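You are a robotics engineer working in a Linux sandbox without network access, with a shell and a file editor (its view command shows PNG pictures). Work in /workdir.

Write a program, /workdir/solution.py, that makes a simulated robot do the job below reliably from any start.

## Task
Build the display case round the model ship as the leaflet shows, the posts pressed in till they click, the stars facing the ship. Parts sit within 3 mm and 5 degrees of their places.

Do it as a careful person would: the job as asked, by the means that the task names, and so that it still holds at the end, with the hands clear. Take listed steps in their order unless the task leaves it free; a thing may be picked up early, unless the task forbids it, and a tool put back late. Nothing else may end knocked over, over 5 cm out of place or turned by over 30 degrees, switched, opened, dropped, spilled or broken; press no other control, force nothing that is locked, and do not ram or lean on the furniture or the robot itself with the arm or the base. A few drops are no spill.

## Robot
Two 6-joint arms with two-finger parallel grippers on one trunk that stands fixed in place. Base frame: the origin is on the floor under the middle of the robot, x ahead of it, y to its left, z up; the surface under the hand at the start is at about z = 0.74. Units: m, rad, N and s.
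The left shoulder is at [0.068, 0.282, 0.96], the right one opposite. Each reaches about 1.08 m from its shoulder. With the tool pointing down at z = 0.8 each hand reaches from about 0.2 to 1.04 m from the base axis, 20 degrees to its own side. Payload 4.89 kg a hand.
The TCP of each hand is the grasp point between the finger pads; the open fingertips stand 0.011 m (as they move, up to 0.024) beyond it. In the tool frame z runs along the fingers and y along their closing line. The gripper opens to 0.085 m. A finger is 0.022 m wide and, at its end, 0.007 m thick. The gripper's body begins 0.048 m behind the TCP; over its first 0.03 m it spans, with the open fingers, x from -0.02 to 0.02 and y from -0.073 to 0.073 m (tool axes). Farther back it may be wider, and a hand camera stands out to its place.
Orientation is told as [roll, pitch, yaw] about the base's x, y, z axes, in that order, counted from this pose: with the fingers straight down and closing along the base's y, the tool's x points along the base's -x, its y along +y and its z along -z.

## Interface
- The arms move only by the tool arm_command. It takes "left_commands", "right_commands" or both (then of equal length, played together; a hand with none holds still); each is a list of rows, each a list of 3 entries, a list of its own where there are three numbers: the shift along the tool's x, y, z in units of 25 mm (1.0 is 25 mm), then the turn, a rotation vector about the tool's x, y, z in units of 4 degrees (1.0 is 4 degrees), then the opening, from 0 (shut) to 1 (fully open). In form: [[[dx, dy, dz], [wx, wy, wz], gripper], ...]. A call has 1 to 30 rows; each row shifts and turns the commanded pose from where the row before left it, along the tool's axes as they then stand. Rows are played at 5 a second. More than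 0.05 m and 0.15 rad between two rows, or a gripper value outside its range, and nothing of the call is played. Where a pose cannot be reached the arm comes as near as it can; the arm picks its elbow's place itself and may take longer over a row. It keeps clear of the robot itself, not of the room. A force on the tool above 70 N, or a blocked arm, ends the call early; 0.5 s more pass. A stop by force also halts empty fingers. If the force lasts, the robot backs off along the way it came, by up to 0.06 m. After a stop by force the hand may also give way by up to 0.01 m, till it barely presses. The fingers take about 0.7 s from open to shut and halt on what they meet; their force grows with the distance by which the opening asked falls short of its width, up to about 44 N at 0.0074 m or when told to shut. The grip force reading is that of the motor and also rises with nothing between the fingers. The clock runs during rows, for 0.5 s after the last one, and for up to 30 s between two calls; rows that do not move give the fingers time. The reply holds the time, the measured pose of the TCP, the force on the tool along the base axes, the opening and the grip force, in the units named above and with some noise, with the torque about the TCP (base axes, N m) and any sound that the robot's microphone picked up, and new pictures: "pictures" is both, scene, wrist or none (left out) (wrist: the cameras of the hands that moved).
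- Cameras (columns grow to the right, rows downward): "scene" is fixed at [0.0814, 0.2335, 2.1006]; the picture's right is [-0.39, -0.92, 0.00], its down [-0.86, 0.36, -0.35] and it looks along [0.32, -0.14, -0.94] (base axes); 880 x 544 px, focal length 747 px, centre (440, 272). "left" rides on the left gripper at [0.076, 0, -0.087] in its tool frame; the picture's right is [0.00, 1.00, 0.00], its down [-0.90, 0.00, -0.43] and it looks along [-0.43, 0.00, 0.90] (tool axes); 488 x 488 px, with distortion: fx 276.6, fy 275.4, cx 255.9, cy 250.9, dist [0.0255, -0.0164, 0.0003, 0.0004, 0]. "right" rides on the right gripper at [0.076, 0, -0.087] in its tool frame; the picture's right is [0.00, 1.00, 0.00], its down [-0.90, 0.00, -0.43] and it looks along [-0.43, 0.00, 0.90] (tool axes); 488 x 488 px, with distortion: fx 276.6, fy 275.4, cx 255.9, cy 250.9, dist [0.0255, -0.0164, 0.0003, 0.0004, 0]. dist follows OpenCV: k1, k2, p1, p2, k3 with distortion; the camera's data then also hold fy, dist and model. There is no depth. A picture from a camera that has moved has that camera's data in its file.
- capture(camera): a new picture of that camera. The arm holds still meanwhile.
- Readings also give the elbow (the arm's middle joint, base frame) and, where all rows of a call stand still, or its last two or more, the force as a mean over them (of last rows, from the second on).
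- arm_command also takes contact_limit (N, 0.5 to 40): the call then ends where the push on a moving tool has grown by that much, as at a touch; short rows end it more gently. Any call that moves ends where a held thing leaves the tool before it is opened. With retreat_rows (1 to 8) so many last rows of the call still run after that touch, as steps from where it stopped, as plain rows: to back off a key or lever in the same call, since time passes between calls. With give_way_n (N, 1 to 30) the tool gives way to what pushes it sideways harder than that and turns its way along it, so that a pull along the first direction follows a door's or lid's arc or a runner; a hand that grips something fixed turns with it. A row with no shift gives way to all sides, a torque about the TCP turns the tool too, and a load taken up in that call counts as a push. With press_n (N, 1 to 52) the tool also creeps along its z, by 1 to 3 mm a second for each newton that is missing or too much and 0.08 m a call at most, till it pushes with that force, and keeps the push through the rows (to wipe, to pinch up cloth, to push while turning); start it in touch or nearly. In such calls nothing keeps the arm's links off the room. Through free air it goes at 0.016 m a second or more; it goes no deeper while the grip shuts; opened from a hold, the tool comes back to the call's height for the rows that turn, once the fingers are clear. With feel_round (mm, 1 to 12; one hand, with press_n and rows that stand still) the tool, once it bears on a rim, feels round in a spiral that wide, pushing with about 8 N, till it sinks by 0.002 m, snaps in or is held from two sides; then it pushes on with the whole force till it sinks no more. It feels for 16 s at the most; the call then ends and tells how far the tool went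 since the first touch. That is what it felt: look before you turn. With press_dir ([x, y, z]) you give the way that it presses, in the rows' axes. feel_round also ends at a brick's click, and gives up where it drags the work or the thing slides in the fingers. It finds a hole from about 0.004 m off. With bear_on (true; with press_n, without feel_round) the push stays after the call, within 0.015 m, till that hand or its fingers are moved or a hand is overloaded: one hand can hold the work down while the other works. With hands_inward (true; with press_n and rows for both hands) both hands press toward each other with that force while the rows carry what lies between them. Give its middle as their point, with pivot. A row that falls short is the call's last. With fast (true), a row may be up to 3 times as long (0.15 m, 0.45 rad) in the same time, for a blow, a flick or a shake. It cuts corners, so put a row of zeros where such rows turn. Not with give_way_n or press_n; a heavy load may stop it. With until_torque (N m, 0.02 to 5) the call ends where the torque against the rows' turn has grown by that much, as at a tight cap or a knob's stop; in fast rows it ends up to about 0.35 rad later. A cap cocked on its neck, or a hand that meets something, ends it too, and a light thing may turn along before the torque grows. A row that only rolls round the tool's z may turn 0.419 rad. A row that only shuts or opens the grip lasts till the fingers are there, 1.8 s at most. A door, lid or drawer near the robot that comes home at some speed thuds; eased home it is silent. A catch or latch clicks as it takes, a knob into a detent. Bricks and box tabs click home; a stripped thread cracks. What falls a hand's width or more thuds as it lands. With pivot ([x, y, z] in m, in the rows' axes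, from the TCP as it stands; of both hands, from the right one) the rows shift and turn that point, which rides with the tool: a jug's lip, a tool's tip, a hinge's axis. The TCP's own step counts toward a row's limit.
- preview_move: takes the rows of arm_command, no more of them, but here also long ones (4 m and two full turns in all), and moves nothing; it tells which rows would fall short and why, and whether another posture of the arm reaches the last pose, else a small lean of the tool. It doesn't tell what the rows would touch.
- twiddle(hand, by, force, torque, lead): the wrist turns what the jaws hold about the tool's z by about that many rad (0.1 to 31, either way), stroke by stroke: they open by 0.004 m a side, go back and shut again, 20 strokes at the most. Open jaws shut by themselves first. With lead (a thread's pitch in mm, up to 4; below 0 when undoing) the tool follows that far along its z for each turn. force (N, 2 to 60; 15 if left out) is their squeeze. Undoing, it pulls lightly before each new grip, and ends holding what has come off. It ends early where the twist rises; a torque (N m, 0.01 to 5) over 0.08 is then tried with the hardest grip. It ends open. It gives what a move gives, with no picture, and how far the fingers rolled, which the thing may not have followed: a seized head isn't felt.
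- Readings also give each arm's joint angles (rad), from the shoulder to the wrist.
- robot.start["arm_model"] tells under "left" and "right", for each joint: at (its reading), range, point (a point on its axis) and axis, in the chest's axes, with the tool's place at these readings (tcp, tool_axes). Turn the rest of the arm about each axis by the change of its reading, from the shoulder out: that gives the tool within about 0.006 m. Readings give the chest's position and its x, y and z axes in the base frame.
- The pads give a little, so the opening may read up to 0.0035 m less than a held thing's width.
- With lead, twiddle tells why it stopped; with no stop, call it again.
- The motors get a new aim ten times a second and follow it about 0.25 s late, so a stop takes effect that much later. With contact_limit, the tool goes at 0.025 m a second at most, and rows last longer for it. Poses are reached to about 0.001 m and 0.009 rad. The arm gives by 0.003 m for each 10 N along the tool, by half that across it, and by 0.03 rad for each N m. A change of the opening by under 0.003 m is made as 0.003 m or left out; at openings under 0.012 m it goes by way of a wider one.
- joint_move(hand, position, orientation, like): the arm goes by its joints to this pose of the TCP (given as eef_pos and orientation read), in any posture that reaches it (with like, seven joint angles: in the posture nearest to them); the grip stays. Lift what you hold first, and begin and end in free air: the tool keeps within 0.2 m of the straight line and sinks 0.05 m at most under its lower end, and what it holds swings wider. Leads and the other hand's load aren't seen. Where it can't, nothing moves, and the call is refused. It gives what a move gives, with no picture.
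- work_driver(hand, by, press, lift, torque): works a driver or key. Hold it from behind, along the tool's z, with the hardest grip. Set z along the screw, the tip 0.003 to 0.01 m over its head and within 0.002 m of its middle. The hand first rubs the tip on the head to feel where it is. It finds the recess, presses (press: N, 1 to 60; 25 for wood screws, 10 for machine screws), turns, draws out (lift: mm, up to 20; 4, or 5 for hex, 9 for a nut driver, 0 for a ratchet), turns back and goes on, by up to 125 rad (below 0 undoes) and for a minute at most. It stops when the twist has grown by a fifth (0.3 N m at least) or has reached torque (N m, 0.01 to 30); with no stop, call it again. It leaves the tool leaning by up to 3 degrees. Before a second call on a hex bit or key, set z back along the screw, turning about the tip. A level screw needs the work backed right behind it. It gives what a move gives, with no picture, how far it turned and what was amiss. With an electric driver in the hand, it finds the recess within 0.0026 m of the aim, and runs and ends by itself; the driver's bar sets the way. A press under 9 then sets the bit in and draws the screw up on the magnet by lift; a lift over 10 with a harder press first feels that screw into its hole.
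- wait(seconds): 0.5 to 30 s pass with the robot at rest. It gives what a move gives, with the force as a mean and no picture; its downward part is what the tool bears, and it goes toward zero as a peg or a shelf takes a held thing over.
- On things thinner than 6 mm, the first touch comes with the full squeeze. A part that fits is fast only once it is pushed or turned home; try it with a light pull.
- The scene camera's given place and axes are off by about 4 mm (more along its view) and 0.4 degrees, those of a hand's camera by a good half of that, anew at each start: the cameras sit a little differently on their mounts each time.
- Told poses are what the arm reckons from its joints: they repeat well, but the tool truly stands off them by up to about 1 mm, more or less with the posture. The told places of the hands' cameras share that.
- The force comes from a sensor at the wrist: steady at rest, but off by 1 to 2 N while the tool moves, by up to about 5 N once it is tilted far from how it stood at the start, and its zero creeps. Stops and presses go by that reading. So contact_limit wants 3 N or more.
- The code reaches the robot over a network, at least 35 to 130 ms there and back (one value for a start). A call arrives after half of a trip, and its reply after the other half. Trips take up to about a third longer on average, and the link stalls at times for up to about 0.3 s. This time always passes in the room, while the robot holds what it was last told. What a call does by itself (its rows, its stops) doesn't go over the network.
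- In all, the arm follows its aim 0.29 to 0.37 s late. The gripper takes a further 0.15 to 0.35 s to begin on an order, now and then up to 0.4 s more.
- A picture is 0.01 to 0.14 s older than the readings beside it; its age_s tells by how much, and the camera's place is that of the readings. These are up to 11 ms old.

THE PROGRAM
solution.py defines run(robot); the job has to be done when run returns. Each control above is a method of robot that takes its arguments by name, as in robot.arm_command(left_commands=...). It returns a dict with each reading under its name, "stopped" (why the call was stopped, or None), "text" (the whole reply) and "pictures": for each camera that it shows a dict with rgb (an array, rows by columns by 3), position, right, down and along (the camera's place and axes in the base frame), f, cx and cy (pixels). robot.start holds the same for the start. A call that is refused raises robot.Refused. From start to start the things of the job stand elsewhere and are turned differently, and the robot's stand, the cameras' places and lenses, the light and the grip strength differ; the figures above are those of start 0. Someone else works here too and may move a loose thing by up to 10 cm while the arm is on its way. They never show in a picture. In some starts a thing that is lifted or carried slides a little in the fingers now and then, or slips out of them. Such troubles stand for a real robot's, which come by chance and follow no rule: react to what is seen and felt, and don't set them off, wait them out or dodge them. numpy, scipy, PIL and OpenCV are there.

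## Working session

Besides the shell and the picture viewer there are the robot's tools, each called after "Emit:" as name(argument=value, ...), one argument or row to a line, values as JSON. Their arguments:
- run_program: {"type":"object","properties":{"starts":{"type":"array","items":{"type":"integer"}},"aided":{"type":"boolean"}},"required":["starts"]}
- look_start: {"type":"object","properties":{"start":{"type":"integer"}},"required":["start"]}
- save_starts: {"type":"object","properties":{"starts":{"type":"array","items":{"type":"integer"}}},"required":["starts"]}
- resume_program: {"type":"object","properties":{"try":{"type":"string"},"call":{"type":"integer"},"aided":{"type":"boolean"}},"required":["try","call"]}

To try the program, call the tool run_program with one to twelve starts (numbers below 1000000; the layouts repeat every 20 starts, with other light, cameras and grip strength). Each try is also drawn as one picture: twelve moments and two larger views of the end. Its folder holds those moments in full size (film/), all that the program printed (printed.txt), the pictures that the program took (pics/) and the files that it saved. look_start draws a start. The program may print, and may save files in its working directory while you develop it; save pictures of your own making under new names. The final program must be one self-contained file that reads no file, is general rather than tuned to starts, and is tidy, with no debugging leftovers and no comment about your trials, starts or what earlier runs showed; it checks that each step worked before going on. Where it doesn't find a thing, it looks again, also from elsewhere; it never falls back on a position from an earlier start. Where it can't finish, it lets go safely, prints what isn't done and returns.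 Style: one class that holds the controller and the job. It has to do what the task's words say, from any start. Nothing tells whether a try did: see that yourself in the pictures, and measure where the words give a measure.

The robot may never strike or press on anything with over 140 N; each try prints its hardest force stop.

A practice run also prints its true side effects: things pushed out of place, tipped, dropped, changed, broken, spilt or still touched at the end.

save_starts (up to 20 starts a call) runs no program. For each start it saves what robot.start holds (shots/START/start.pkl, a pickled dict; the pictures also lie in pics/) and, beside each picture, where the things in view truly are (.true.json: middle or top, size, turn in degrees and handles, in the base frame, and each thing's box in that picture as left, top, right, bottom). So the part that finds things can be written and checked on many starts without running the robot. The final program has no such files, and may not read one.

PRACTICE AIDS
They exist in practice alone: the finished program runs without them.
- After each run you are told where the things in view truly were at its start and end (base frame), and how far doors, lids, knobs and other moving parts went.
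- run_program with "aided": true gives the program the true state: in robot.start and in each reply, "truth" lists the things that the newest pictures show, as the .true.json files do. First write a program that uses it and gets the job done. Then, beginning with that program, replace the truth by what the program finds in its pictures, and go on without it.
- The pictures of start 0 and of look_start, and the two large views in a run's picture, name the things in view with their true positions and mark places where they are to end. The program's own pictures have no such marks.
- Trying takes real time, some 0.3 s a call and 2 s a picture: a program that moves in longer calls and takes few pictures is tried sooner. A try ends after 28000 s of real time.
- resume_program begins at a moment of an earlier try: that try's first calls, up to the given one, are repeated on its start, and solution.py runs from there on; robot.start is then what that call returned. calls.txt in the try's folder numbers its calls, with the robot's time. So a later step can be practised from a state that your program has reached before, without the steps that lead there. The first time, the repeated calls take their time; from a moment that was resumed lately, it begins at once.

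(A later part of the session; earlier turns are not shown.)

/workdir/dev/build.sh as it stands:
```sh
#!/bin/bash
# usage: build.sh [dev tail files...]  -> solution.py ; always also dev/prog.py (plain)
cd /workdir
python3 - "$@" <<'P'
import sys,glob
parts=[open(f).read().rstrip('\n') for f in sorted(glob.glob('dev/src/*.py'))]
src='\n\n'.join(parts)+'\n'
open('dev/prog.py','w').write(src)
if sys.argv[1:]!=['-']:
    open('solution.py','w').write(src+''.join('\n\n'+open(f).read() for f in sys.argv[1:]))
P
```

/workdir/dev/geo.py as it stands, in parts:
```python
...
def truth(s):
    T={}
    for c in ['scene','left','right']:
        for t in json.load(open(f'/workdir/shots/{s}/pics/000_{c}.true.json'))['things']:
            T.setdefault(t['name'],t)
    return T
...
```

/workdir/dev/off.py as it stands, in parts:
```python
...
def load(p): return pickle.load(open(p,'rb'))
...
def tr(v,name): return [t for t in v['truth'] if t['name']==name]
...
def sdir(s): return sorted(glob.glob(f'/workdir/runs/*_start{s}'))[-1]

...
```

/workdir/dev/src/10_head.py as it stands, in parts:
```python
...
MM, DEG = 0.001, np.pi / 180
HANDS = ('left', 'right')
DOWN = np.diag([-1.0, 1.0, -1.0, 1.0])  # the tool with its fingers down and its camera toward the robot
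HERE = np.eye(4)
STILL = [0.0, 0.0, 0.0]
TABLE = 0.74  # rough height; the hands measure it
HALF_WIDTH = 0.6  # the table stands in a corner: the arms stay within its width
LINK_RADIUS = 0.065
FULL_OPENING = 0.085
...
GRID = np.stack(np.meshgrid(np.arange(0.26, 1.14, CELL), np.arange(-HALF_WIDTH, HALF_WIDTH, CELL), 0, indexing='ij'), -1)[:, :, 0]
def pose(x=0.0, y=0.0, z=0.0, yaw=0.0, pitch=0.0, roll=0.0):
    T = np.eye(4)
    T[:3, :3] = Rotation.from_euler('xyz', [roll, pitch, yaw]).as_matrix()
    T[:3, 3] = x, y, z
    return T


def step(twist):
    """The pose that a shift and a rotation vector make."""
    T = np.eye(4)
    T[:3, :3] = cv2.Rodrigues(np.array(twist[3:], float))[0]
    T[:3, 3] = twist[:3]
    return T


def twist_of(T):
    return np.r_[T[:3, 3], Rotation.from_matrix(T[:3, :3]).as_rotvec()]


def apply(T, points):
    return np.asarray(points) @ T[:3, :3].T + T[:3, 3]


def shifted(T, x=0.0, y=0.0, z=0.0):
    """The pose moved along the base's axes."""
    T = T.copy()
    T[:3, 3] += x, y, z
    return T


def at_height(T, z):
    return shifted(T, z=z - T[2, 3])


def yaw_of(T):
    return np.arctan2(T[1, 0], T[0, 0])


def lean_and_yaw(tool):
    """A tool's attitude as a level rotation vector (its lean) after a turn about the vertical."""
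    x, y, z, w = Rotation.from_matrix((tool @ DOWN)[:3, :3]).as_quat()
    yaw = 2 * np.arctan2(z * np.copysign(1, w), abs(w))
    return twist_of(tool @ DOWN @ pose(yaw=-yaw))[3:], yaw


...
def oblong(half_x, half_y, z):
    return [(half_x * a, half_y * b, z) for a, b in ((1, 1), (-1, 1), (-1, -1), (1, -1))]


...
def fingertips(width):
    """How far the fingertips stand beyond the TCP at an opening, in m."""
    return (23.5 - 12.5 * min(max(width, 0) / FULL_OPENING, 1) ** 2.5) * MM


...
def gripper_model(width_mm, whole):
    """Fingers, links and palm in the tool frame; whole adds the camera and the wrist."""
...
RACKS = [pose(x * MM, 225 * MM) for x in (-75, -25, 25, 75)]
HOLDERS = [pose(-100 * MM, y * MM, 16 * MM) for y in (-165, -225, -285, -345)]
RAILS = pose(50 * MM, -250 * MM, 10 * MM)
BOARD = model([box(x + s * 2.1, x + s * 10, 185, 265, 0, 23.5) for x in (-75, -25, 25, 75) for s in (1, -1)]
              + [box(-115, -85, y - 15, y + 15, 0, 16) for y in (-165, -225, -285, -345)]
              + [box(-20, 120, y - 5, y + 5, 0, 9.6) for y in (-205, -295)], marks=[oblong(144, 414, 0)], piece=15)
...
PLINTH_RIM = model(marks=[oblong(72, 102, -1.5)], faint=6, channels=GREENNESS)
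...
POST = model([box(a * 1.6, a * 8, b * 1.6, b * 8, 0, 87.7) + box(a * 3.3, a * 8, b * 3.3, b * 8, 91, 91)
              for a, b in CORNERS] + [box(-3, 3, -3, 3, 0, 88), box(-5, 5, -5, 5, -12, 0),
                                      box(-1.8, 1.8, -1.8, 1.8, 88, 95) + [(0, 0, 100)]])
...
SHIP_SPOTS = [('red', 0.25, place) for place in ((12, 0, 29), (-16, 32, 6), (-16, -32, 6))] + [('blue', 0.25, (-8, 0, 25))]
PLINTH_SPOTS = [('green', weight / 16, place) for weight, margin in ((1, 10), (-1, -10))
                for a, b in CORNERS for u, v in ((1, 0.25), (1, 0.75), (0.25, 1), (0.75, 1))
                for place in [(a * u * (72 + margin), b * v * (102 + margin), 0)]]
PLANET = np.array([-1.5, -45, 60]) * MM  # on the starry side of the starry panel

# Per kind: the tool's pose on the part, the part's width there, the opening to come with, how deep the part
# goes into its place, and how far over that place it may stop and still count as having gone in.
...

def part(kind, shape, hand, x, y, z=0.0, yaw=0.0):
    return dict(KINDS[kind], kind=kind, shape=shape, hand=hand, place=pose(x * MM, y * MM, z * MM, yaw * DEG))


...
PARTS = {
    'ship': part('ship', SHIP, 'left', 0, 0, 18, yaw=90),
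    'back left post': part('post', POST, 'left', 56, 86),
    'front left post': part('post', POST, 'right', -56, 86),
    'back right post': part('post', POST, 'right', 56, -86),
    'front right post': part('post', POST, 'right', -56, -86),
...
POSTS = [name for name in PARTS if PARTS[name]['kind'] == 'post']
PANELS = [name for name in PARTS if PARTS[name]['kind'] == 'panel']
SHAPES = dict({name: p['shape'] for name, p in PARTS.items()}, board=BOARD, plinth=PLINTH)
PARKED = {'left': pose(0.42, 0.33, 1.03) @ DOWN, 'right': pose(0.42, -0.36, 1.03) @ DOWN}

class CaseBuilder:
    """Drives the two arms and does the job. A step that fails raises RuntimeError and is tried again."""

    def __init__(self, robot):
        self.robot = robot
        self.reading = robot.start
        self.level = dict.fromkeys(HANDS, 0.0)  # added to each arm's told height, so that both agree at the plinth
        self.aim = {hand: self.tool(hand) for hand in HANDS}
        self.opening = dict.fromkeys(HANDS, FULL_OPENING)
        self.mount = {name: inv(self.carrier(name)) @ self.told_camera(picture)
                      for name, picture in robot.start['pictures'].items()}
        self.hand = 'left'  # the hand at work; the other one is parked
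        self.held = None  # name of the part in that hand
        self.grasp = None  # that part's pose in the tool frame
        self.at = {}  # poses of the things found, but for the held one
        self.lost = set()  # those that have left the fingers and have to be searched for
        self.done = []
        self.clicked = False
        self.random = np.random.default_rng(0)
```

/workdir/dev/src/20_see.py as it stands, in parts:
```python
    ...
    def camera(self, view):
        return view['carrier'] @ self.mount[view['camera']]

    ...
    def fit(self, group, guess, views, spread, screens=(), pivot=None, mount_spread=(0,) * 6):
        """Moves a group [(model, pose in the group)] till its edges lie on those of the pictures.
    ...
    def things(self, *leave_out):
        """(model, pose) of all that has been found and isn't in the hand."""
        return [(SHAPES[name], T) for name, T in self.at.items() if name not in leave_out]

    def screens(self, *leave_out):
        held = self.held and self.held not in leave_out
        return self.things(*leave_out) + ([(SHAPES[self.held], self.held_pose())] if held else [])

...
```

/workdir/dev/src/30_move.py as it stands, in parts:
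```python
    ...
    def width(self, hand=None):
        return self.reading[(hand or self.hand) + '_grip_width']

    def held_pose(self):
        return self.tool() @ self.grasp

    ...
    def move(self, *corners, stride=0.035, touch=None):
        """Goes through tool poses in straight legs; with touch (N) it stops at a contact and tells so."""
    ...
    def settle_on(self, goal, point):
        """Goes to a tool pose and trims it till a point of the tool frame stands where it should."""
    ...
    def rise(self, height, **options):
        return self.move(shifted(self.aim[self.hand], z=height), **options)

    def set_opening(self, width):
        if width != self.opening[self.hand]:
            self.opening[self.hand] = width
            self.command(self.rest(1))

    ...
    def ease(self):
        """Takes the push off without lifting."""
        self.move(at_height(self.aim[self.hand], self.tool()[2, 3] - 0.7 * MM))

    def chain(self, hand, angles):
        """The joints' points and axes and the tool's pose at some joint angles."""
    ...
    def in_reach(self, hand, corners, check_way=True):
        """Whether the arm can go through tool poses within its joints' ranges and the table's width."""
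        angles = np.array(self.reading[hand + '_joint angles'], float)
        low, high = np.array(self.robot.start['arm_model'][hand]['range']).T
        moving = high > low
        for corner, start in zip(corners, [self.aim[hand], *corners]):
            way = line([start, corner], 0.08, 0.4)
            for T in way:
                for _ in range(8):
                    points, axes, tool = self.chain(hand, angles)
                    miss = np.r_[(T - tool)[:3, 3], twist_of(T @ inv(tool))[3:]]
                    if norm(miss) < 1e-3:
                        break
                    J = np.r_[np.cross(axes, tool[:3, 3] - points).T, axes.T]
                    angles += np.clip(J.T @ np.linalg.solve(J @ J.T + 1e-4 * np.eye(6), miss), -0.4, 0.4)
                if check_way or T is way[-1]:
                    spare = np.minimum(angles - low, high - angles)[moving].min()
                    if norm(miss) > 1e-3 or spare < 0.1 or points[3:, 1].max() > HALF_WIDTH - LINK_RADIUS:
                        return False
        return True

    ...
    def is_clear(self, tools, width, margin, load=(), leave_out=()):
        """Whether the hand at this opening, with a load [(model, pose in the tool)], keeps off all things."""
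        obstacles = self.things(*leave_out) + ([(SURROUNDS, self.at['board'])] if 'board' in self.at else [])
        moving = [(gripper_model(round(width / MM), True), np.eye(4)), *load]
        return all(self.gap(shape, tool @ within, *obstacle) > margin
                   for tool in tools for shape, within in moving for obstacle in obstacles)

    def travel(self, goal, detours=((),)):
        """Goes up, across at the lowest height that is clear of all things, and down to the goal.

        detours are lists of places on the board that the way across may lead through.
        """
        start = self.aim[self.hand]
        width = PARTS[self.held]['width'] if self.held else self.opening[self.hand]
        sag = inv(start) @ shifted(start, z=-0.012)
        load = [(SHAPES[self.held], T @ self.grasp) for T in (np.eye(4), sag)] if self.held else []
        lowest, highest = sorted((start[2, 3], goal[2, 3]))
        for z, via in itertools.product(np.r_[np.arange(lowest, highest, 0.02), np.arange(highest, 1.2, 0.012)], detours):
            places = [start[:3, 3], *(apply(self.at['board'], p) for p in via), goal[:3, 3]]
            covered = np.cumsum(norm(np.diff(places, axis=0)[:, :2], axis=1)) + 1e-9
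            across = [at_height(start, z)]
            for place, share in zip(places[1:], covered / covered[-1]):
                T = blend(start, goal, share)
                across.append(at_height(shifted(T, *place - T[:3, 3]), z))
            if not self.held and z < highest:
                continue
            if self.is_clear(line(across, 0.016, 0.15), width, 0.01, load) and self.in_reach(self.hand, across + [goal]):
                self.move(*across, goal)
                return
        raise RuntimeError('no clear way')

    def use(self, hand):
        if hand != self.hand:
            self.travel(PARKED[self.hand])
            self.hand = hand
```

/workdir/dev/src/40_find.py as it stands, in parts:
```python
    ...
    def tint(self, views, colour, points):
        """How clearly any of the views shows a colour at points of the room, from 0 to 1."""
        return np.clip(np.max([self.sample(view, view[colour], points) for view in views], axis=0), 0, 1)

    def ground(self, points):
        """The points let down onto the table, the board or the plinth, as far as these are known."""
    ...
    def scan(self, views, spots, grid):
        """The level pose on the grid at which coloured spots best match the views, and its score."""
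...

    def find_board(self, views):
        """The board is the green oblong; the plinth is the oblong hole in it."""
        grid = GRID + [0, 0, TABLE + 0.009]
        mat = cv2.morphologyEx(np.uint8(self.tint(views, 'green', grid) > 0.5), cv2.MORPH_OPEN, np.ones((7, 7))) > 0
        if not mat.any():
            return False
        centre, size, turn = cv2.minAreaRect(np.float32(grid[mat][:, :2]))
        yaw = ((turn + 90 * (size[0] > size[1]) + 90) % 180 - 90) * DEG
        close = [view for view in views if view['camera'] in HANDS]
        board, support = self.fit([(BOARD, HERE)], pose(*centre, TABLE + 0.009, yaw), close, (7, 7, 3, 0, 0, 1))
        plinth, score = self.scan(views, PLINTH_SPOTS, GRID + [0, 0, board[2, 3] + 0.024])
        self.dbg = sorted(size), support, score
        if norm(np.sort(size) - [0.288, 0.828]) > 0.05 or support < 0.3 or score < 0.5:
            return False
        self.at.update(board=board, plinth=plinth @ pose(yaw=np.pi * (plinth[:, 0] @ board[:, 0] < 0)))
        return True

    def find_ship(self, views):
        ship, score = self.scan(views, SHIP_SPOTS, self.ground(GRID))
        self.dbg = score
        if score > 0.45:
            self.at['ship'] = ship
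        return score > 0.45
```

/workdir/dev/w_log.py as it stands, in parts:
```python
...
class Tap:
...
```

```bash
cd /workdir/dev; python3 - <<'EOF'
p='src/10_head.py'; s=open(p).read()
a=s.index('# Per kind:'); b=s.index('def part(')
s=s[:a]+'''# Per kind of part:
#   grasp, width, opening: the tool's pose on the part, the part's width there, the opening to come with
#   looks: where it is looked at from, as shifts of the grasp along the tool's axes
#   loose, slide: how far it may be off where it waits, and in the fingers (mm and degrees, as for fit)
#   depth, slack: how deep it goes into its place, and how far over that it may stop and still have gone in
#   top, gap: a point on its top for the fingertips to push on, and their opening for that
#   forces: the pushes, in N, that are tried in turn to get it home
KINDS = {
    'ship': dict(grasp=pose(z=0.0385) @ DOWN, width=0.016, opening=0.034, looks=[(0, 0, -0.11), (0, 0, -0.04)],
                 loose=(4, 4, 3, 4, 4, 4), slide=(2, 0.2, 3, 0.3, 3, 0.3), depth=0.009, slack=0.003,
                 top=(0.006, 0, 0.0305), gap=0.0, forces=(8,)),
    'post': dict(grasp=pose(z=0.081) @ DOWN, width=0.016, opening=0.038, looks=[(0, 0, -0.055)],
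                 loose=(1.5, 1.5, 0.5, 0.3, 0.3, 1), slide=(0.3, 0.2, 5, 0.1, 0.5, 0.2), depth=0.012, slack=0.005,
                 top=(0, 0, 0.091), gap=0.007, forces=(8, 14, 20, 26, 33, 41, 50)),
    'panel': dict(grasp=pose(z=0.086, yaw=-90 * DEG) @ DOWN, width=0.003, opening=0.023, looks=[(0, 0.045, -0.05)],
                  loose=(0.7, 2, 0.3, 0.1, 0.5, 0.3), slide=None, depth=0.1, slack=0.025,
                  top=(0, 0, 0.09), gap=0.0, forces=(5,)),
    'cover': dict(grasp=pose(z=0.03) @ DOWN, width=0.022, opening=0.047, looks=[(0, 0, -0.05)],
                  loose=(3, 3, 0.5, 0.2, 0.2, 2), slide=(0.7, 0.2, 1.5, 0.2, 1, 1), depth=0.01, slack=0.004,
                  top=(0, 0, 0.0253), gap=0.0, forces=(5,)),
}


'''+s[b:]
s=s.replace('''

class CaseBuilder''','''
LOOKOUTS = [('left', 0.6, 0.05), ('left', 0.68, 0.36), ('right', 0.6, -0.1), ('right', 0.68, -0.38), ('left', 0.36, 0.1)]
ROUND_THE_RACKS = [[], [(-0.19, 0.05, 0)], [(-0.19, 0.39, 0), (-0.19, 0.05, 0)]]  # ways on the board, for the ship
ATTEMPTS = 8


class CaseBuilder''')
s=s.replace("        self.done = []\n","        self.origin = {}  # where the parts were taken from\n        self.done = []\n")
open(p,'w').write(s)

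p='src/40_find.py'; s=open(p).read()
s=s[:s.index('    def find_board')]+'''    def find_board(self, views):
        """The board is the green oblong."""
        grid = GRID + [0, 0, TABLE + 0.009]
        mat = cv2.morphologyEx(np.uint8(self.tint(views, 'green', grid) > 0.5), cv2.MORPH_OPEN, np.ones((7, 7))) > 0
        if not mat.any():
            return None
        centre, size, turn = cv2.minAreaRect(np.float32(grid[mat][:, :2]))
        guess = pose(*centre, TABLE + 0.009, ((turn + 90 * (size[0] > size[1]) + 90) % 180 - 90) * DEG)
        close = [view for view in views if view['camera'] in HANDS]
        board, support = self.fit([(BOARD, HERE)], guess, close, (7, 7, 3, 0, 0, 1))
        return board if norm(np.sort(size) - [0.288, 0.828]) < 0.06 and support > 0.45 else None

    def find_plinth(self, views):
        """The plinth is the oblong hole in the green; its x points to the back, like the board's."""
        plinth, score = self.scan(views, PLINTH_SPOTS, GRID + [0, 0, self.at['board'][2, 3] + 0.024])
        return plinth @ pose(yaw=np.pi * (plinth[:, 0] @ self.at['board'][:, 0] < 0)) if score > 0.75 else None

    def find_ship(self, views):
        ship, score = self.scan(views, SHIP_SPOTS, self.ground(GRID))
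        return ship if score > 0.6 else None

    def search(self, name, find, views):
        """Runs a finder on the views and, till it succeeds, on more of them from other places."""
        places = list(LOOKOUTS)
        while (found := find(views)) is None:
            if not places:
                raise RuntimeError(f'the {name} is nowhere to be seen')
            hand, x, y = places.pop(0)
            self.use(hand)
            self.travel(pose(x, y, 1.05) @ DOWN)
            self.set_opening(FULL_OPENING)
            views = views + [self.look()]
        self.at[name] = found
        self.lost.discard(name)

    def calibrate(self, hand):
        """Feels the plinth's height, then fits the hand's camera to views of the plinth from several sides."""
        self.use(hand)
        self.travel(self.at['plinth'] @ pose(z=0.16) @ DOWN)
        rim = [(PLINTH_RIM, HERE)]
        self.at['plinth'], support = self.fit(rim, self.at['plinth'], [self.look()], (9, 9, 0, 0, 0, 3),
                                              mount_spread=(0, 0, 7, 0, 0, 0))
        if support < 0.7:
            raise RuntimeError('the plinth is not where it was')
        self.move(self.at['plinth'] @ pose(z=0.026) @ DOWN)
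        if not self.rise(-0.03, stride=0.002, touch=3):
            raise RuntimeError('the fingers did not meet the plinth')
        error = self.at['plinth'][2, 3] + fingertips(FULL_OPENING) - self.tool()[2, 3]
        self.level[hand] += error
        self.aim[hand] = shifted(self.aim[hand], z=error)
        views = []
        for height, yaw in ((0.075, 0), (0.11, 70), (0.11, -70), (0.16, 0)):
            self.move(self.at['plinth'] @ pose(z=height, yaw=yaw * DEG) @ DOWN)
            views.append(self.look())
        for size in (3, 1):
            self.at['plinth'], support = self.fit(rim, self.at['plinth'], views, (size, size, 0, 0, 0, 0.6),
                                                  mount_spread=size * np.repeat([1, 0.13], 3))
        if support < 0.8:
            raise RuntimeError('the views of the plinth disagree')
        return views

    def sort_panels(self, views):
        """Tells the panels in the racks apart by their length and by whether the mat shows through them."""
        racks = [self.at['board'] @ rack for rack in RACKS]
        face = np.array([(0, y, z) for y in (-40, -20, 0, 20, 40) for z in (40, 60, 80)]) * MM
        merit = np.zeros((len(PANELS), len(racks)))
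        for (i, name), (j, rack) in itertools.product(enumerate(PANELS), enumerate(racks)):
            support = self.fit([(SHAPES[name], HERE)], rack, views, PARTS[name]['loose'], self.things(*PANELS))[1]
            green = self.tint(views, 'green', apply(rack, face)).mean()
            merit[i, j] = support + (1 - green if name == 'starry panel' else green)
        for i, j in zip(*linear_sum_assignment(-merit)):
            self.at[PANELS[i]] = racks[j]
        starry = self.at['starry panel']
        front = [view for view in views if apply(inv(starry), self.camera(view)[:3, 3])[0] < -0.04]
        if self.tint(front, 'warm', apply(starry, PLANET)) < 0.3:
            self.at['starry panel'] = starry @ pose(yaw=np.pi)

    def survey(self):
        """Finds all things and calibrates both cameras."""
        self.at.clear()
        self.use('right')
        self.travel(PARKED['right'])
        overview = [self.look(camera) for camera in ('scene', *HANDS)]
        self.search('board', self.find_board, overview)
        self.search('plinth', self.find_plinth, overview)
        self.calibrate('right')
        views = self.calibrate('left')
        board = self.at['board'] = self.fit_thing('board', self.at['board'], views, (3, 3, 0, 0, 0, 0.5))[0]
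        self.at.update(zip(POSTS + ['cover'], (board @ within for within in HOLDERS + [RAILS])))
        for shift, yaw in ((pose(-0.02, 0.225, 0.19), 0), (pose(0, 0.225, 0.14), -90)):
            self.travel(board @ shift @ pose(yaw=yaw * DEG) @ DOWN)
            views.append(self.look())
        self.sort_panels(views)
        self.search('ship', self.find_ship, overview)

    def follow_plinth(self, view, name):
        """Fits the plinth anew, with the posts that are in, near the place of a part."""
        group = [(PLINTH_RIM, HERE)] + [(POST, PARTS[post]['place']) for post in POSTS if post in self.done]
        plinth, support = self.fit(group, self.at['plinth'], [view], (2, 2, 0, 0, 0, 1),
                                   self.screens('plinth', *set(POSTS) & set(self.done)), self.place_of(name))
        if support < 0.45:
            self.lost.add('plinth')
            raise RuntimeError('the plinth is not where it was')
        self.at['plinth'] = plinth
        self.at.update({done: self.place_of(done) for done in self.done})

    def locate(self, name, views):
        """Fits a part near where it is thought to be."""
        loose = PARTS[name]['loose']
        guesses = [self.at[name] @ step(self.random.normal(0, loose) * np.repeat([MM, DEG], 3) * k) for k in (0, 0, 1, 1)]
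        T, support = max((self.fit_thing(name, guess, views, loose) for guess in guesses), key=lambda fit: fit[1])
        if support < 0.45:
            self.lost.add(name)
            raise RuntimeError(f'the {name} is not where it was')
        self.at[name] = T

    def find_again(self, name):
        self.travel(at_height(self.aim[self.hand], 0.95))
        self.set_opening(FULL_OPENING)
        views = [self.look(), self.look('scene')]
        if name == 'ship':
            self.search(name, self.find_ship, views)
        else:
            raise RuntimeError(f'the {name} is lost')
'''
open(p,'w').write(s)
p='src/30_move.py'; s=open(p).read()
s=s.replace('''                    if norm(miss) > 1e-3 or spare < 0.1 or points[3:, 1].max() > HALF_WIDTH - LINK_RADIUS:
''','''                    side = max(points[3:, 1].max() + LINK_RADIUS, apply(T, gripper_model(50, True)['points'])[:, 1].max())
                    if norm(miss) > 1e-3 or spare < 0.1 or side > HALF_WIDTH:
''')
open(p,'w').write(s)
EOF
cat > src/50_job.py <<'EOF'
    # ----- The job -----

    def place_of(self, name):
        return self.at['plinth'] @ PARTS[name]['place']

    def grasps(self, name):
        """Tool poses on a part, the plainest first. The ship may be taken either way round, and with a lean
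        in front of its wing where the wall or the arm's reach asks for that."""
        T, grasp = self.at[name], PARTS[name]['grasp']
        if name != 'ship':
            return [T @ grasp]
        tips = pose(z=-fingertips(PARTS[name]['width']))
        choices = []
        for turn, pitch, roll in itertools.product((0, 180), range(-32, 33, 8), range(-18, 19, 6)):
            lean = pose(x=-0.013 * bool(pitch or roll)) @ grasp @ inv(tips) @ pose(pitch=pitch * DEG, roll=roll * DEG)
            tool = T @ lean @ tips @ pose(yaw=turn * DEG)
            choices.append((3 * abs(roll) + abs(pitch) + 3 * abs(lean_and_yaw(tool)[1]), tool))
        return [tool for _, tool in sorted(choices, key=lambda choice: choice[0])]

    def plan_grasp(self, name):
        """The first grasp that the arm reaches with the hand clear of all things, also at the part's place."""
        part = PARTS[name]
        for tool in self.grasps(name):
            placing = self.place_of(name) @ inv(self.at[name]) @ tool
            poses = [*(tool @ pose(*look) for look in part['looks']), tool, shifted(tool, z=0.09), placing]
            if (self.in_reach(self.hand, poses, check_way=False)
                    and self.is_clear([tool @ pose(z=-0.03), tool, placing], part['opening'], 0.5 * MM)):
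                return tool
        raise RuntimeError(f'no way to take the {name}')

    def fetch(self, name):
        part, views = PARTS[name], []
        for look in part['looks']:
            self.travel(self.plan_grasp(name) @ pose(*look))
            self.set_opening(part['opening'])
            views.append(self.look())
            self.locate(name, views)
        tool = self.plan_grasp(name)
        self.travel(tool @ pose(z=-0.04))
        self.settle_on(tool @ pose(z=-0.036), STILL)
        if self.move(self.aim[self.hand] @ pose(z=0.036), stride=0.005, touch=5):
            self.move(self.aim[self.hand] @ pose(z=-0.03))
            raise RuntimeError(f'the fingers met something on the way to the {name}')
        self.set_opening(0.0)
        if abs(self.width() - part['width']) > min(0.003, part['width'] / 2):
            self.set_opening(part['opening'])
            raise RuntimeError(f'the fingers did not close on the {name}')
        plain = inv(tool) @ self.at[name]
        if name == 'ship':  # the pads turn it square to them
            plain = step(np.r_[STILL, np.cross(plain[:3, 1], [0, np.sign(plain[1, 1]), 0])]) @ plain
            plain[1, 3] = 0
        self.grasp = step(twist_of(inv(self.tool()) @ tool) * [1, 0, 1, 0, 1, 0]) @ plain
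        self.held, self.origin[name] = name, self.at.pop(name)
        self.rise(0.02, stride=0.008)

    def holding_at(self, T, height):
        """The tool's pose with the held part at a height over a pose."""
        return shifted(T, z=height) @ inv(self.grasp)

    def lower_into(self, T):
        """Lowers the held part to a pose by touch; tells how far over it the part has stopped."""
        part = PARTS[self.held]
        foot = apply(self.grasp, [0, 0, part['shape']['low'][2]])
        self.settle_on(self.holding_at(T, part['depth'] + 0.005), foot)
        self.rise(-part['depth'] - 0.01, stride=0.003, touch=5)
        if self.held_pose()[2, 3] - T[2, 3] > part['slack']:
            self.press(8, rows=2, feel_round=3)
        return self.held_pose()[2, 3] - T[2, 3]

    def let_go(self, T):
        name = self.held
        self.ease()
        self.held, self.at[name] = None, T
        self.set_opening(PARTS[name]['opening'])
        self.move(self.aim[self.hand] @ pose(z=-0.04), stride=0.015)

    def seat(self, name):
        """Brings the held part over its place, looks how both stand, and puts it in; tells whether it is home."""
        part = PARTS[name]
        self.travel(self.holding_at(self.place_of(name), part['depth'] + 0.03), ROUND_THE_RACKS if name == 'ship' else [[]])
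        view = self.look()
        if part['slide']:
            T, support = self.fit_thing(name, self.held_pose(), [view], part['slide'], self.tool() @ pose(z=0.018))
            self.grasp = inv(self.tool()) @ T
        self.follow_plinth(view, name)
        self.clicked = False
        place = self.place_of(name)
        if self.lower_into(place) > part['slack']:
            self.move(self.holding_at(place, part['depth'] + 0.03), stride=0.01)
            raise RuntimeError(f'the {name} did not go in')
        for force in part['forces'][:4]:
            if not self.clicked and self.held_pose()[2, 3] > place[2, 3] - 0.003:
                self.press(force)
        home = self.clicked if name in POSTS else abs(self.held_pose()[2, 3] - place[2, 3]) < 1.5 * MM
        self.let_go(place)
        return home

    def push_home(self, name):
        """Pushes on the top of a part with the fingertips, and so feels whether it is down."""
        part = PARTS[name]
        top = self.place_of(name) @ pose(*part['top']) @ pose(z=fingertips(part['gap']))
        tool = top @ pose(yaw=lean_and_yaw(self.tool())[1] - yaw_of(top)) @ DOWN
        self.travel(shifted(tool, z=0.02))
        self.set_opening(part['gap'])
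        self.settle_on(shifted(tool, z=0.014), [0, 0, 0.02])
        touched = self.rise(-0.02, stride=0.003, touch=4)
        for force in part['forces']:
            if touched and not self.clicked:
                self.press(force)
        height = self.tool()[2, 3] - tool[2, 3]
        self.rise(0.045, stride=0.01)
        self.set_opening(part['opening'])
        if not self.clicked and abs(height) > 1.5 * MM:
            raise RuntimeError(f'the {name} stands {height / MM:.0f} mm over its place')

    def confirm(self, name):
        """Looks whether a part that has been let go stands in its place."""
        self.locate(name, [self.look()])
        error = twist_of(inv(self.place_of(name)) @ self.at[name])
        if norm(error[:3]) > 0.003 or norm(error[3:]) > 4 * DEG:
            raise RuntimeError(f'the {name} is not in its place')
        self.at[name] = self.place_of(name)

    def install(self, name):
        for lost in sorted(self.lost):
            self.find_again(lost)
        self.use(PARTS[name]['hand'])
        if not self.held:
            self.fetch(name)
        if not self.seat(name):
            self.push_home(name)
        self.confirm(name)
        self.done.append(name)

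    def persist(self, action, *arguments):
        """Tries a step till it works; tells whether it did."""
        for _ in range(ATTEMPTS):
            try:
                action(*arguments)
                return True
            except (RuntimeError, self.robot.Refused) as trouble:
                print(f"{self.reading['t']:.0f} s: {trouble}")
        return False

    def withdraw(self):
        self.travel(PARKED[self.hand])

    def build(self):
        if self.persist(self.survey):
            all(self.persist(self.install, name) for name in PARTS)
        self.persist(self.withdraw)
        undone = [name for name in PARTS if name not in self.done]
        print('Not done: ' + ', '.join(undone) if undone else 'The display case is built.')


def run(robot):
    CaseBuilder(robot).build()
EOF
cat > mock.py <<'EOF'
# kinematic stand-in for planning tests
from off import *
class Mock:
    class Refused(Exception): pass
    def __init__(s,k):
        s.start=load(f'/workdir/shots/{k}/start.pkl'); s.r=dict(s.start); s.c=None; s.worst=0; s.rows=0; s.path=[]
    def arm_command(s,**kw):
        c=s.c; h='left' if 'left_commands' in kw else 'right'; T=c.tool(h); q=np.array(s.r[h+'_joint angles'],float); r=dict(s.r)
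        for d,w,g in kw[h+'_commands']:
            assert norm(d)*0.025<0.05 and norm(w)*4*DEG<0.15
            T=T@step(np.r_[np.array(d)*0.025,np.array(w)*4*DEG]); s.rows+=1
            for _ in range(10):
                P,A,t=c.chain(h,q); m=np.r_[(T-t)[:3,3],twist_of(T@inv(t))[3:]]
                if norm(m)<1e-4: break
                J=np.r_[np.cross(A,t[:3,3]-P).T,A.T]; q+=np.clip(J.T@np.linalg.solve(J@J.T+1e-4*np.eye(6),m),-.3,.3)
            s.worst=max(s.worst,norm(m)); s.path.append(T[:3,3])
        r[h+'_eef_pos']=T[:3,3]; r[h+'_orientation']=Rotation.from_matrix((T@DOWN)[:3,:3]).as_euler('xyz'); r[h+'_joint angles']=q
        r[h+'_grip_width']=max(g*0.085,s.width) ; r['stopped']=None; r['heard']=['snap'] if 'press_n' in kw else None; s.r=r; return r
class Blind(CaseBuilder):
    def look(s,camera=None): return None
    def locate(s,name,views): s.robot.width=PARTS[name]['width']
    def follow_plinth(s,v,n): pass
    def fit_thing(s,name,guess,*a): return guess,1
    def lower_into(s,T): s.move(s.holding_at(T,0)); return 0
    def press(s,*a,**k): s.clicked=True
def scene(k,ship=None):
    m=Mock(k); m.width=0; c=Blind(m); m.c=c; v=load(sdir(20+k)+'/v003.pkl'); P=tr(v,'black plinth')[0]['centre']; B=pose(P[0]+.005,0,.749)
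    c.use('right'); c.use('left')
    c.at.update(board=B,plinth=pose(P[0],0,.773)); c.at.update(zip(POSTS+['cover'],[B@w for w in HOLDERS+[RAILS]])); c.at.update(zip(PANELS,[B@RACKS[j] for j in (3,1,0,2)]))
    t=tr(v,'model ship')[0]; c.at['ship']=pose(*t['centre'],np.radians(t['yaw']+180))@pose(0.0085,0,-0.015) if ship is None else ship
    return m,c
if __name__=='__main__':
  import time
  for k in range(20):
    m,c=scene(k); t0=time.time()
    try:
        g=c.plan_grasp('ship'); l,y=lean_and_yaw(g); o=f'lean {np.round(l[:2]/DEG)} yaw {y/DEG:.0f}'
        for n in (PARTS if k<3 else ['ship']): c.install(n)
    except RuntimeError as e: o=str(e)
    print(k,np.round(c.origin.get('ship',HERE)[:2,3],3),o,len(c.done),'rows',m.rows,'ik %.4f'%m.worst,'%.1fs'%(time.time()-t0))
EOF
./build.sh -; python3 mock.py
```

```text
0 [0.514 0.368] lean [0. 0.] yaw 3 10 rows 690 ik 0.0001 3.5s
1 [0.662 0.339] no clear way 5 rows 410 ik 0.0001 2.9s
2 [0.521 0.019] lean [0. 0.] yaw -21 10 rows 704 ik 0.0001 4.2s
3 [0.639 0.436] lean [0. 0.] yaw -24 1 rows 92 ik 0.0001 0.9s
4 [0.826 0.412] lean [0. 0.] yaw -78 1 rows 101 ik 0.0000 1.0s
5 [0.891 0.457] lean [13. -9.] yaw 56 1 rows 105 ik 0.0000 1.4s
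6 [0.636 0.307] lean [0. 0.] yaw -28 1 rows 92 ik 0.0000 0.8s
7 [0.628 0.098] lean [0. 0.] yaw 46 1 rows 79 ik 0.0000 0.7s
8 [0.68  0.422] lean [0. 0.] yaw 69 1 rows 101 ik 0.0000 0.9s
9 [0.69  0.381] lean [0. 0.] yaw -13 1 rows 92 ik 0.0000 0.8s
10 [0.718 0.362] lean [0. 0.] yaw -19 1 rows 92 ik 0.0000 0.8s
11 [0.764 0.501] lean [15.  6.] yaw -67 1 rows 102 ik 0.0000 1.4s
12 [0. 0.] no clear way 0 rows 22 ik 0.0000 2.0s
13 [0.685 0.358] lean [0. 0.] yaw 61 1 rows 93 ik 0.0000 0.7s
14 [0.448 0.233] lean [0. 0.] yaw -61 1 rows 95 ik 0.0001 0.8s
15 [0.664 0.436] lean [0. 0.] yaw -77 1 rows 100 ik 0.0000 0.9s
16 [0.753 0.396] lean [0. 0.] yaw 9 1 rows 96 ik 0.0000 0.9s
17 [0.603 0.455] lean [  1. -16.] yaw 5 1 rows 92 ik 0.0001 1.0s
18 [0.728 0.384] lean [0. 0.] yaw -20 1 rows 93 ik 0.0000 0.8s
19 [0.688 0.439] lean [6. 5.] yaw -48 1 rows 96 ik 0.0000 1.0s
```

```bash
cd /workdir/dev; python3 - <<'EOF'
p='src/30_move.py'; s=open(p).read()
a=s.index("        lowest, highest = sorted"); b=s.index("            places = [start")
s=s[:a]+'''        low, high = sorted((start[2, 3], goal[2, 3]))
        under, over = list(np.arange(low, high, 0.02)), list(np.arange(high, high + 0.2, 0.01))
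        for z, via in itertools.product(under + over if self.held else over + under[::-1], detours):
'''+s[b:]
s=s.replace('''            if not self.held and z < highest:
                continue
''','')
s=s.replace("sag = inv(start) @ shifted(start, z=-0.012)","sag = inv(start) @ shifted(start, z=-0.01)")
s=s.replace('"""Goes up, across at the lowest height that is clear of all things, and down to the goal.','"""Goes to a height that is clear of all things (with a load, the lowest), across, and on to the goal.')
open(p,'w').write(s)
p='src/10_head.py'; s=open(p).read()
s=s.replace("grasp=pose(z=0.086, yaw=-90 * DEG) @ DOWN, width=0.003, opening=0.023, looks=[(0, 0.045, -0.05)]","grasp=pose(z=0.076, yaw=-90 * DEG) @ DOWN, width=0.003, opening=0.023, looks=[(0, 0.045, -0.06)]")
open(p,'w').write(s)
p='src/50_job.py'; s=open(p).read()
s=s.replace("part['depth'] + 0.03)","part['depth'] + HOVER)")
s=s.replace('''        self.travel(tool @ pose(z=-0.04))
        self.settle_on(tool @ pose(z=-0.036), STILL)
        if self.move(self.aim[self.hand] @ pose(z=0.036), stride=0.005, touch=5):
            self.move(self.aim[self.hand] @ pose(z=-0.03))
''','''        self.travel(tool @ pose(z=-0.05))
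        self.settle_on(tool @ pose(z=-0.045), STILL)
        if self.move(self.aim[self.hand] @ pose(z=0.045), stride=0.005, touch=5):
            self.move(self.aim[self.hand] @ pose(z=-0.03))
''')
s=s.replace("self.move(self.aim[self.hand] @ pose(z=-0.04), stride=0.015)","self.move(self.aim[self.hand] @ pose(z=-0.05), stride=0.015)")
open(p,'w').write(s)
p='src/10_head.py'; s=open(p).read()
s=s.replace("ATTEMPTS = 8","HOVER = 0.024  # how far over the mouth of its place a part is held to be looked at\nATTEMPTS = 8")
open(p,'w').write(s)
EOF
./build.sh -; python3 mock.py | awk '$1<3||$1==12||/no/'
cat > w_run.py <<'EOF'
TN = {'ship': 'model ship', 'post': 'corner post', 'cover': 'clear cover'}
def tname(name):
    return TN.get(PARTS[name]['kind']) or {'starry panel': name, 'front panel': 'long clear panel'}.get(name, 'short clear panel')
def F(a): return '[' + ' '.join(f'{x:.1f}' for x in np.ravel(a)) + ']'
def TW(T): return F(twist_of(T) / np.repeat([MM, DEG], 3))
class Dev(Logged):
    rel = None; tobj = None; LOG = None
    def say(s, *a):
        if s.LOG is None: s.LOG = open('log.txt', 'w')
        print(f"{s.reading['t']:6.1f} c{s.robot.calls} v{s.n}", *a, file=s.LOG, flush=True)
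    def centre(s, name, T):
        sh = SHAPES[name]; return apply(shifted(T, z=-s.level[s.hand]), (sh['low'] + sh['high']) / 2)
    def true_of(s, name, T):
        L = s.truth.get(tname(name)); c = s.centre(name, T)
        return min(L, key=lambda t: norm(c - t['centre'])) if L else None
    def err(s, name, T):
        t = s.true_of(name, T)
        if not t: return ''
        per = {'ship': 360, 'post': 90}.get(PARTS[name]['kind'], 180); y = yaw_of(T) / DEG - t['yaw'] - (180 if name == 'ship' else 90)
        return f"err {F((s.centre(name, T) - t['centre']) / MM)} yaw {(y + per / 2) % per - per / 2:.1f} tilt {np.arccos(min(T[2, 2], 1)) / DEG:.1f}/{t['tilt']}"
    def fit(s, group, guess, views, spread, *a, **k):
        T, q = super().fit(group, guess, views, spread, *a, **k); s.lastq = q; return T, q
    def command(s, rows, **o):
        try: return super().command(rows, **o)
        finally:
            r = s.reading
            if r.get('heard') or (r['stopped'] and 'as was asked' not in r['stopped']): s.say('  heard', r.get('heard'), r['stopped'], 'tcp', F(s.tool()[:3, 3] / MM))
            if s.held and s.truth:
                if s.tobj is None: s.tobj = s.true_of(s.held, s.held_pose()); s.rel = None
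                t = s.tobj; rel = np.r_[apply(inv(shifted(s.tool(), z=-s.level[s.hand])), t['centre']) / MM, t['tilt'] - np.arccos(min(s.held_pose()[2, 2], 1)) / DEG]
                if t['seen'] == s.n:
                    if s.rel is not None and np.abs(rel - s.rel).max() > 1.8: s.say('  **SLIDE', s.held, F(rel - s.rel), 'z', F(s.tool()[2, 3] / MM), o); s.rel = rel
                    if s.rel is None: s.rel = rel
            else: s.tobj = None
    def calibrate(s, hand):
        M = s.mount[hand]; v = super().calibrate(hand); s.say('calibrated', hand, 'q %.2f' % s.lastq, 'level', F(s.level[hand] / MM), 'plinth', F((s.at['plinth'][:3, 3] - [0, 0, s.level[hand]]) / MM), 'mount', TW(inv(M) @ s.mount[hand])); return v
    def sort_panels(s, views):
        super().sort_panels(views); s.say('panels', [(round(apply(inv(s.at['board']), s.at[n][:3, 3])[0] / MM), round(yaw_of(s.at[n]) / DEG)) for n in PANELS])
    def locate(s, name, views):
        G = s.at[name]
        try: super().locate(name, views)
        finally: s.say('locate', name, 'q %.2f' % s.support([(SHAPES[name], HERE)], s.at[name], views, s.screens(name)), 'moved', TW(inv(G) @ s.at[name]), s.err(name, s.at[name]))
    def fetch(s, name):
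        super().fetch(name); l, y = lean_and_yaw(s.tool()); s.say('fetched', name, 'w', F(s.width() / MM), 'F', s.reading[s.hand + '_gripper_force'], 'lean', F(l[:2] / DEG), 'yaw', F(y / DEG), s.err(name, s.held_pose()))
    def follow_plinth(s, view, name):
        s.say('in hand q %.2f' % s.lastq, s.err(name, s.held_pose())); G = s.place_of(name)
        try: super().follow_plinth(view, name)
        finally: s.say('plinth q %.2f' % s.lastq, 'moved', TW(inv(G) @ s.place_of(name)))
    def lower_into(s, T):
        h = super().lower_into(T); s.say('lowered', TW(inv(T) @ s.held_pose()), 'F', s.reading[s.hand + '_wrist_force']); return h
    def press(s, force, *a, **k):
        super().press(force, *a, **k); s.say('press', force, k or '', F(s.tool()[:3, 3] / MM), s.reading[s.hand + '_wrist_force'], s.clicked)
    def let_go(s, T):
        s.say('let go', TW(inv(T) @ s.held_pose())); super().let_go(T)
    def persist(s, action, *a):
        def act(*a):
            s.say('==', action.__name__, *a)
            try: action(*a)
            except (RuntimeError, s.robot.Refused) as e: s.say('!!', e); raise
        return super().persist(act, *a)
def run(robot):
    tap = Tap(robot); c = Dev(tap); tap.owner = c; c.build()
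EOF
./build.sh dev/w_log.py dev/w_run.py 2>&1; cd /workdir; python3 -c "import solution"
```

```text
0 [0.514 0.368] lean [0. 0.] yaw 3 10 rows 712 ik 0.0001 4.0s
1 [0.662 0.339] lean [0. 0.] yaw 82 10 rows 741 ik 0.0001 4.0s
2 [0.521 0.019] lean [0. 0.] yaw -21 10 rows 725 ik 0.0001 3.8s
12 [0.962 0.467] lean [12. -1.] yaw -4 1 rows 114 ik 0.0001 4.6s
```

Emit:
run_program(
  starts=[41,52,51,45],
  aided=true,
)

```text
start 41: the program ran to its end; ended at 487 s after 256 calls; force stops 0; side effects: none; picture: runs/011_start41/film.png
truly, at the start (base frame, m): model ship middle [0.663, 0.347, 0.764], turned 82.0 degrees; short clear panel middle [0.703, 0.225, 0.794], turned -90.0 degrees; short clear panel middle [0.753, 0.225, 0.794], turned -90.0 degrees; long clear panel middle [0.803, 0.225, 0.794], turned -90.0 degrees; starry panel middle [0.853, 0.225, 0.794], turned -90.0 degrees; clear cover middle [0.828, -0.25, 0.772], turned -90.0 degrees; corner post middle [0.678, -0.165, 0.808], turned -90.0 degrees; corner post middle [0.678, -0.225, 0.808], turned -90.0 degrees; corner post middle [0.678, -0.285, 0.808], turned -90.0 degrees; corner post middle [0.678, -0.345, 0.808], turned -90.0 degrees; black plinth middle [0.773, 0.0, 0.774], turned -90.0 degrees; project board middle [0.778, 0.0, 0.756], turned -90.0 degrees
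truly, at the end (base frame, m): model ship middle [0.774, -0.008, 0.806], turned -90.0 degrees; short clear panel middle [0.774, 0.086, 0.818], turned 0.0 degrees; short clear panel middle [0.773, -0.086, 0.818], turned 0.0 degrees; long clear panel middle [0.718, 0.0, 0.818], turned -90.0 degrees; starry panel middle [0.83, 0.0, 0.818], turned -90.0 degrees; clear cover middle [0.774, 0.0, 0.877], turned -90.0 degrees; corner post middle [0.83, 0.086, 0.817], turned -91.0 degrees; corner post middle [0.718, 0.086, 0.817], turned -90.0 degrees; corner post middle [0.83, -0.086, 0.817], turned -90.0 degrees; corner post middle [0.718, -0.086, 0.817], turned -90.0 degrees
The display case is built.

start 52: the program ran to its end; ended at 100 s after 35 calls; force stops 0; side effects: none; picture: runs/011_start52/film.png
truly, at the start (base frame, m): model ship middle [0.97, 0.466, 0.755], turned -4.0 degrees; short clear panel middle [0.703, 0.225, 0.794], turned -90.0 degrees; short clear panel middle [0.753, 0.225, 0.794], turned -90.0 degrees; long clear panel middle [0.803, 0.225, 0.794], turned -90.0 degrees; starry panel middle [0.853, 0.225, 0.794], turned -90.0 degrees; clear cover middle [0.828, -0.25, 0.772], turned -90.0 degrees; corner post middle [0.678, -0.165, 0.808], turned -90.0 degrees; corner post middle [0.678, -0.225, 0.808], turned -90.0 degrees; corner post middle [0.678, -0.285, 0.808], turned -90.0 degrees; corner post middle [0.678, -0.345, 0.808], turned -90.0 degrees; black plinth middle [0.773, 0.0, 0.774], turned -90.0 degrees; project board middle [0.778, 0.0, 0.756], turned -90.0 degrees
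truly, at the end (base frame, m): model ship middle [0.97, 0.466, 0.755], turned -4.0 degrees; short clear panel middle [0.703, 0.225, 0.794], turned -90.0 degrees; short clear panel middle [0.753, 0.225, 0.794], turned -90.0 degrees; long clear panel middle [0.803, 0.225, 0.794], turned -90.0 degrees; starry panel middle [0.853, 0.225, 0.794], turned -90.0 degrees; clear cover middle [0.828, -0.25, 0.772], turned -90.0 degrees; corner post middle [0.678, -0.165, 0.808], turned -90.0 degrees; corner post middle [0.678, -0.225, 0.808], turned -90.0 degrees; corner post middle [0.678, -0.285, 0.808], turned -90.0 degrees; corner post middle [0.678, -0.345, 0.808], turned -90.0 degrees
73 s: no way to take the ship
73 s: no way to take the ship
73 s: no way to take the ship
73 s: no way to take the ship
73 s: no way to take the ship
73 s: no way to take the ship
73 s: no way to take the ship
73 s: no way to take the ship
Not done: ship, back left post, front left post, back right post, front right post, starry panel, right panel, left panel, front panel, cover

start 51: the program ran to its end; ended at 500 s after 253 calls; force stops 0; side effects: none; picture: runs/011_start51/film.png
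truly, at the start (base frame, m): model ship middle [0.767, 0.493, 0.755], turned -67.0 degrees; short clear panel middle [0.703, 0.225, 0.794], turned -90.0 degrees; short clear panel middle [0.753, 0.225, 0.794], turned -90.0 degrees; long clear panel middle [0.803, 0.225, 0.794], turned -90.0 degrees; starry panel middle [0.853, 0.225, 0.794], turned -90.0 degrees; clear cover middle [0.828, -0.25, 0.772], turned -90.0 degrees; corner post middle [0.678, -0.165, 0.808], turned -90.0 degrees; corner post middle [0.678, -0.225, 0.808], turned -90.0 degrees; corner post middle [0.678, -0.285, 0.808], turned -90.0 degrees; corner post middle [0.678, -0.345, 0.808], turned -90.0 degrees; black plinth middle [0.773, 0.0, 0.774], turned -90.0 degrees; project board middle [0.778, 0.0, 0.756], turned -90.0 degrees
truly, at the end (base frame, m): model ship middle [0.774, -0.005, 0.806], turned -91.0 degrees; short clear panel middle [0.775, 0.089, 0.818], turned -1.0 degrees; short clear panel middle [0.772, -0.083, 0.818], turned -1.0 degrees; long clear panel middle [0.718, 0.004, 0.818], turned -91.0 degrees; starry panel middle [0.83, 0.002, 0.818], turned -91.0 degrees; clear cover middle [0.774, 0.003, 0.877], turned -91.0 degrees; corner post middle [0.831, 0.088, 0.817], turned -91.0 degrees; corner post middle [0.719, 0.09, 0.817], turned -91.0 degrees; corner post middle [0.828, -0.084, 0.817], turned -91.0 degrees; corner post middle [0.716, -0.082, 0.817], turned -91.0 degrees
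The display case is built.

start 45: the program ran to its end; ended at 330 s after 162 calls; force stops 0; side effects: none; picture: runs/011_start45/film.png
truly, at the start (base frame, m): model ship middle [0.896, 0.464, 0.755], turned 56.0 degrees; short clear panel middle [0.653, 0.225, 0.794], turned -90.0 degrees; short clear panel middle [0.703, 0.225, 0.794], turned -90.0 degrees; long clear panel middle [0.753, 0.225, 0.794], turned -90.0 degrees; starry panel middle [0.803, 0.225, 0.794], turned -90.0 degrees; clear cover middle [0.778, -0.25, 0.772], turned -90.0 degrees; corner post middle [0.628, -0.165, 0.808], turned -90.0 degrees; corner post middle [0.628, -0.225, 0.808], turned -90.0 degrees; corner post middle [0.628, -0.285, 0.808], turned -90.0 degrees; corner post middle [0.628, -0.345, 0.808], turned -90.0 degrees; black plinth middle [0.723, 0.0, 0.774], turned -90.0 degrees; project board middle [0.728, 0.0, 0.756], turned -90.0 degrees
truly, at the end (base frame, m): model ship middle [0.747, -0.019, 0.806], turned -87.0 degrees; short clear panel middle [0.653, 0.225, 0.794], turned -90.0 degrees; short clear panel middle [0.703, 0.225, 0.794], turned -90.0 degrees; long clear panel middle [0.753, 0.225, 0.794], turned -90.0 degrees; starry panel middle [0.803, 0.225, 0.794], turned -90.0 degrees; clear cover middle [0.778, -0.25, 0.772], turned -90.0 degrees; corner post middle [0.8, 0.077, 0.817], turned -88.0 degrees; corner post middle [0.688, 0.074, 0.817], turned -88.0 degrees; corner post middle [0.805, -0.095, 0.817], turned -88.0 degrees; corner post middle [0.628, -0.345, 0.808], turned -90.0 degrees
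254 s: the back right post did not go in
290 s: the back right post is not in its place
309 s: the plinth is not where it was
314 s: the plinth is lost
317 s: the plinth is lost
320 s: the plinth is lost
322 s: the plinth is lost
325 s: the plinth is lost
Not done: back right post, front right post, starry panel, right panel, left panel, front panel, cover
```

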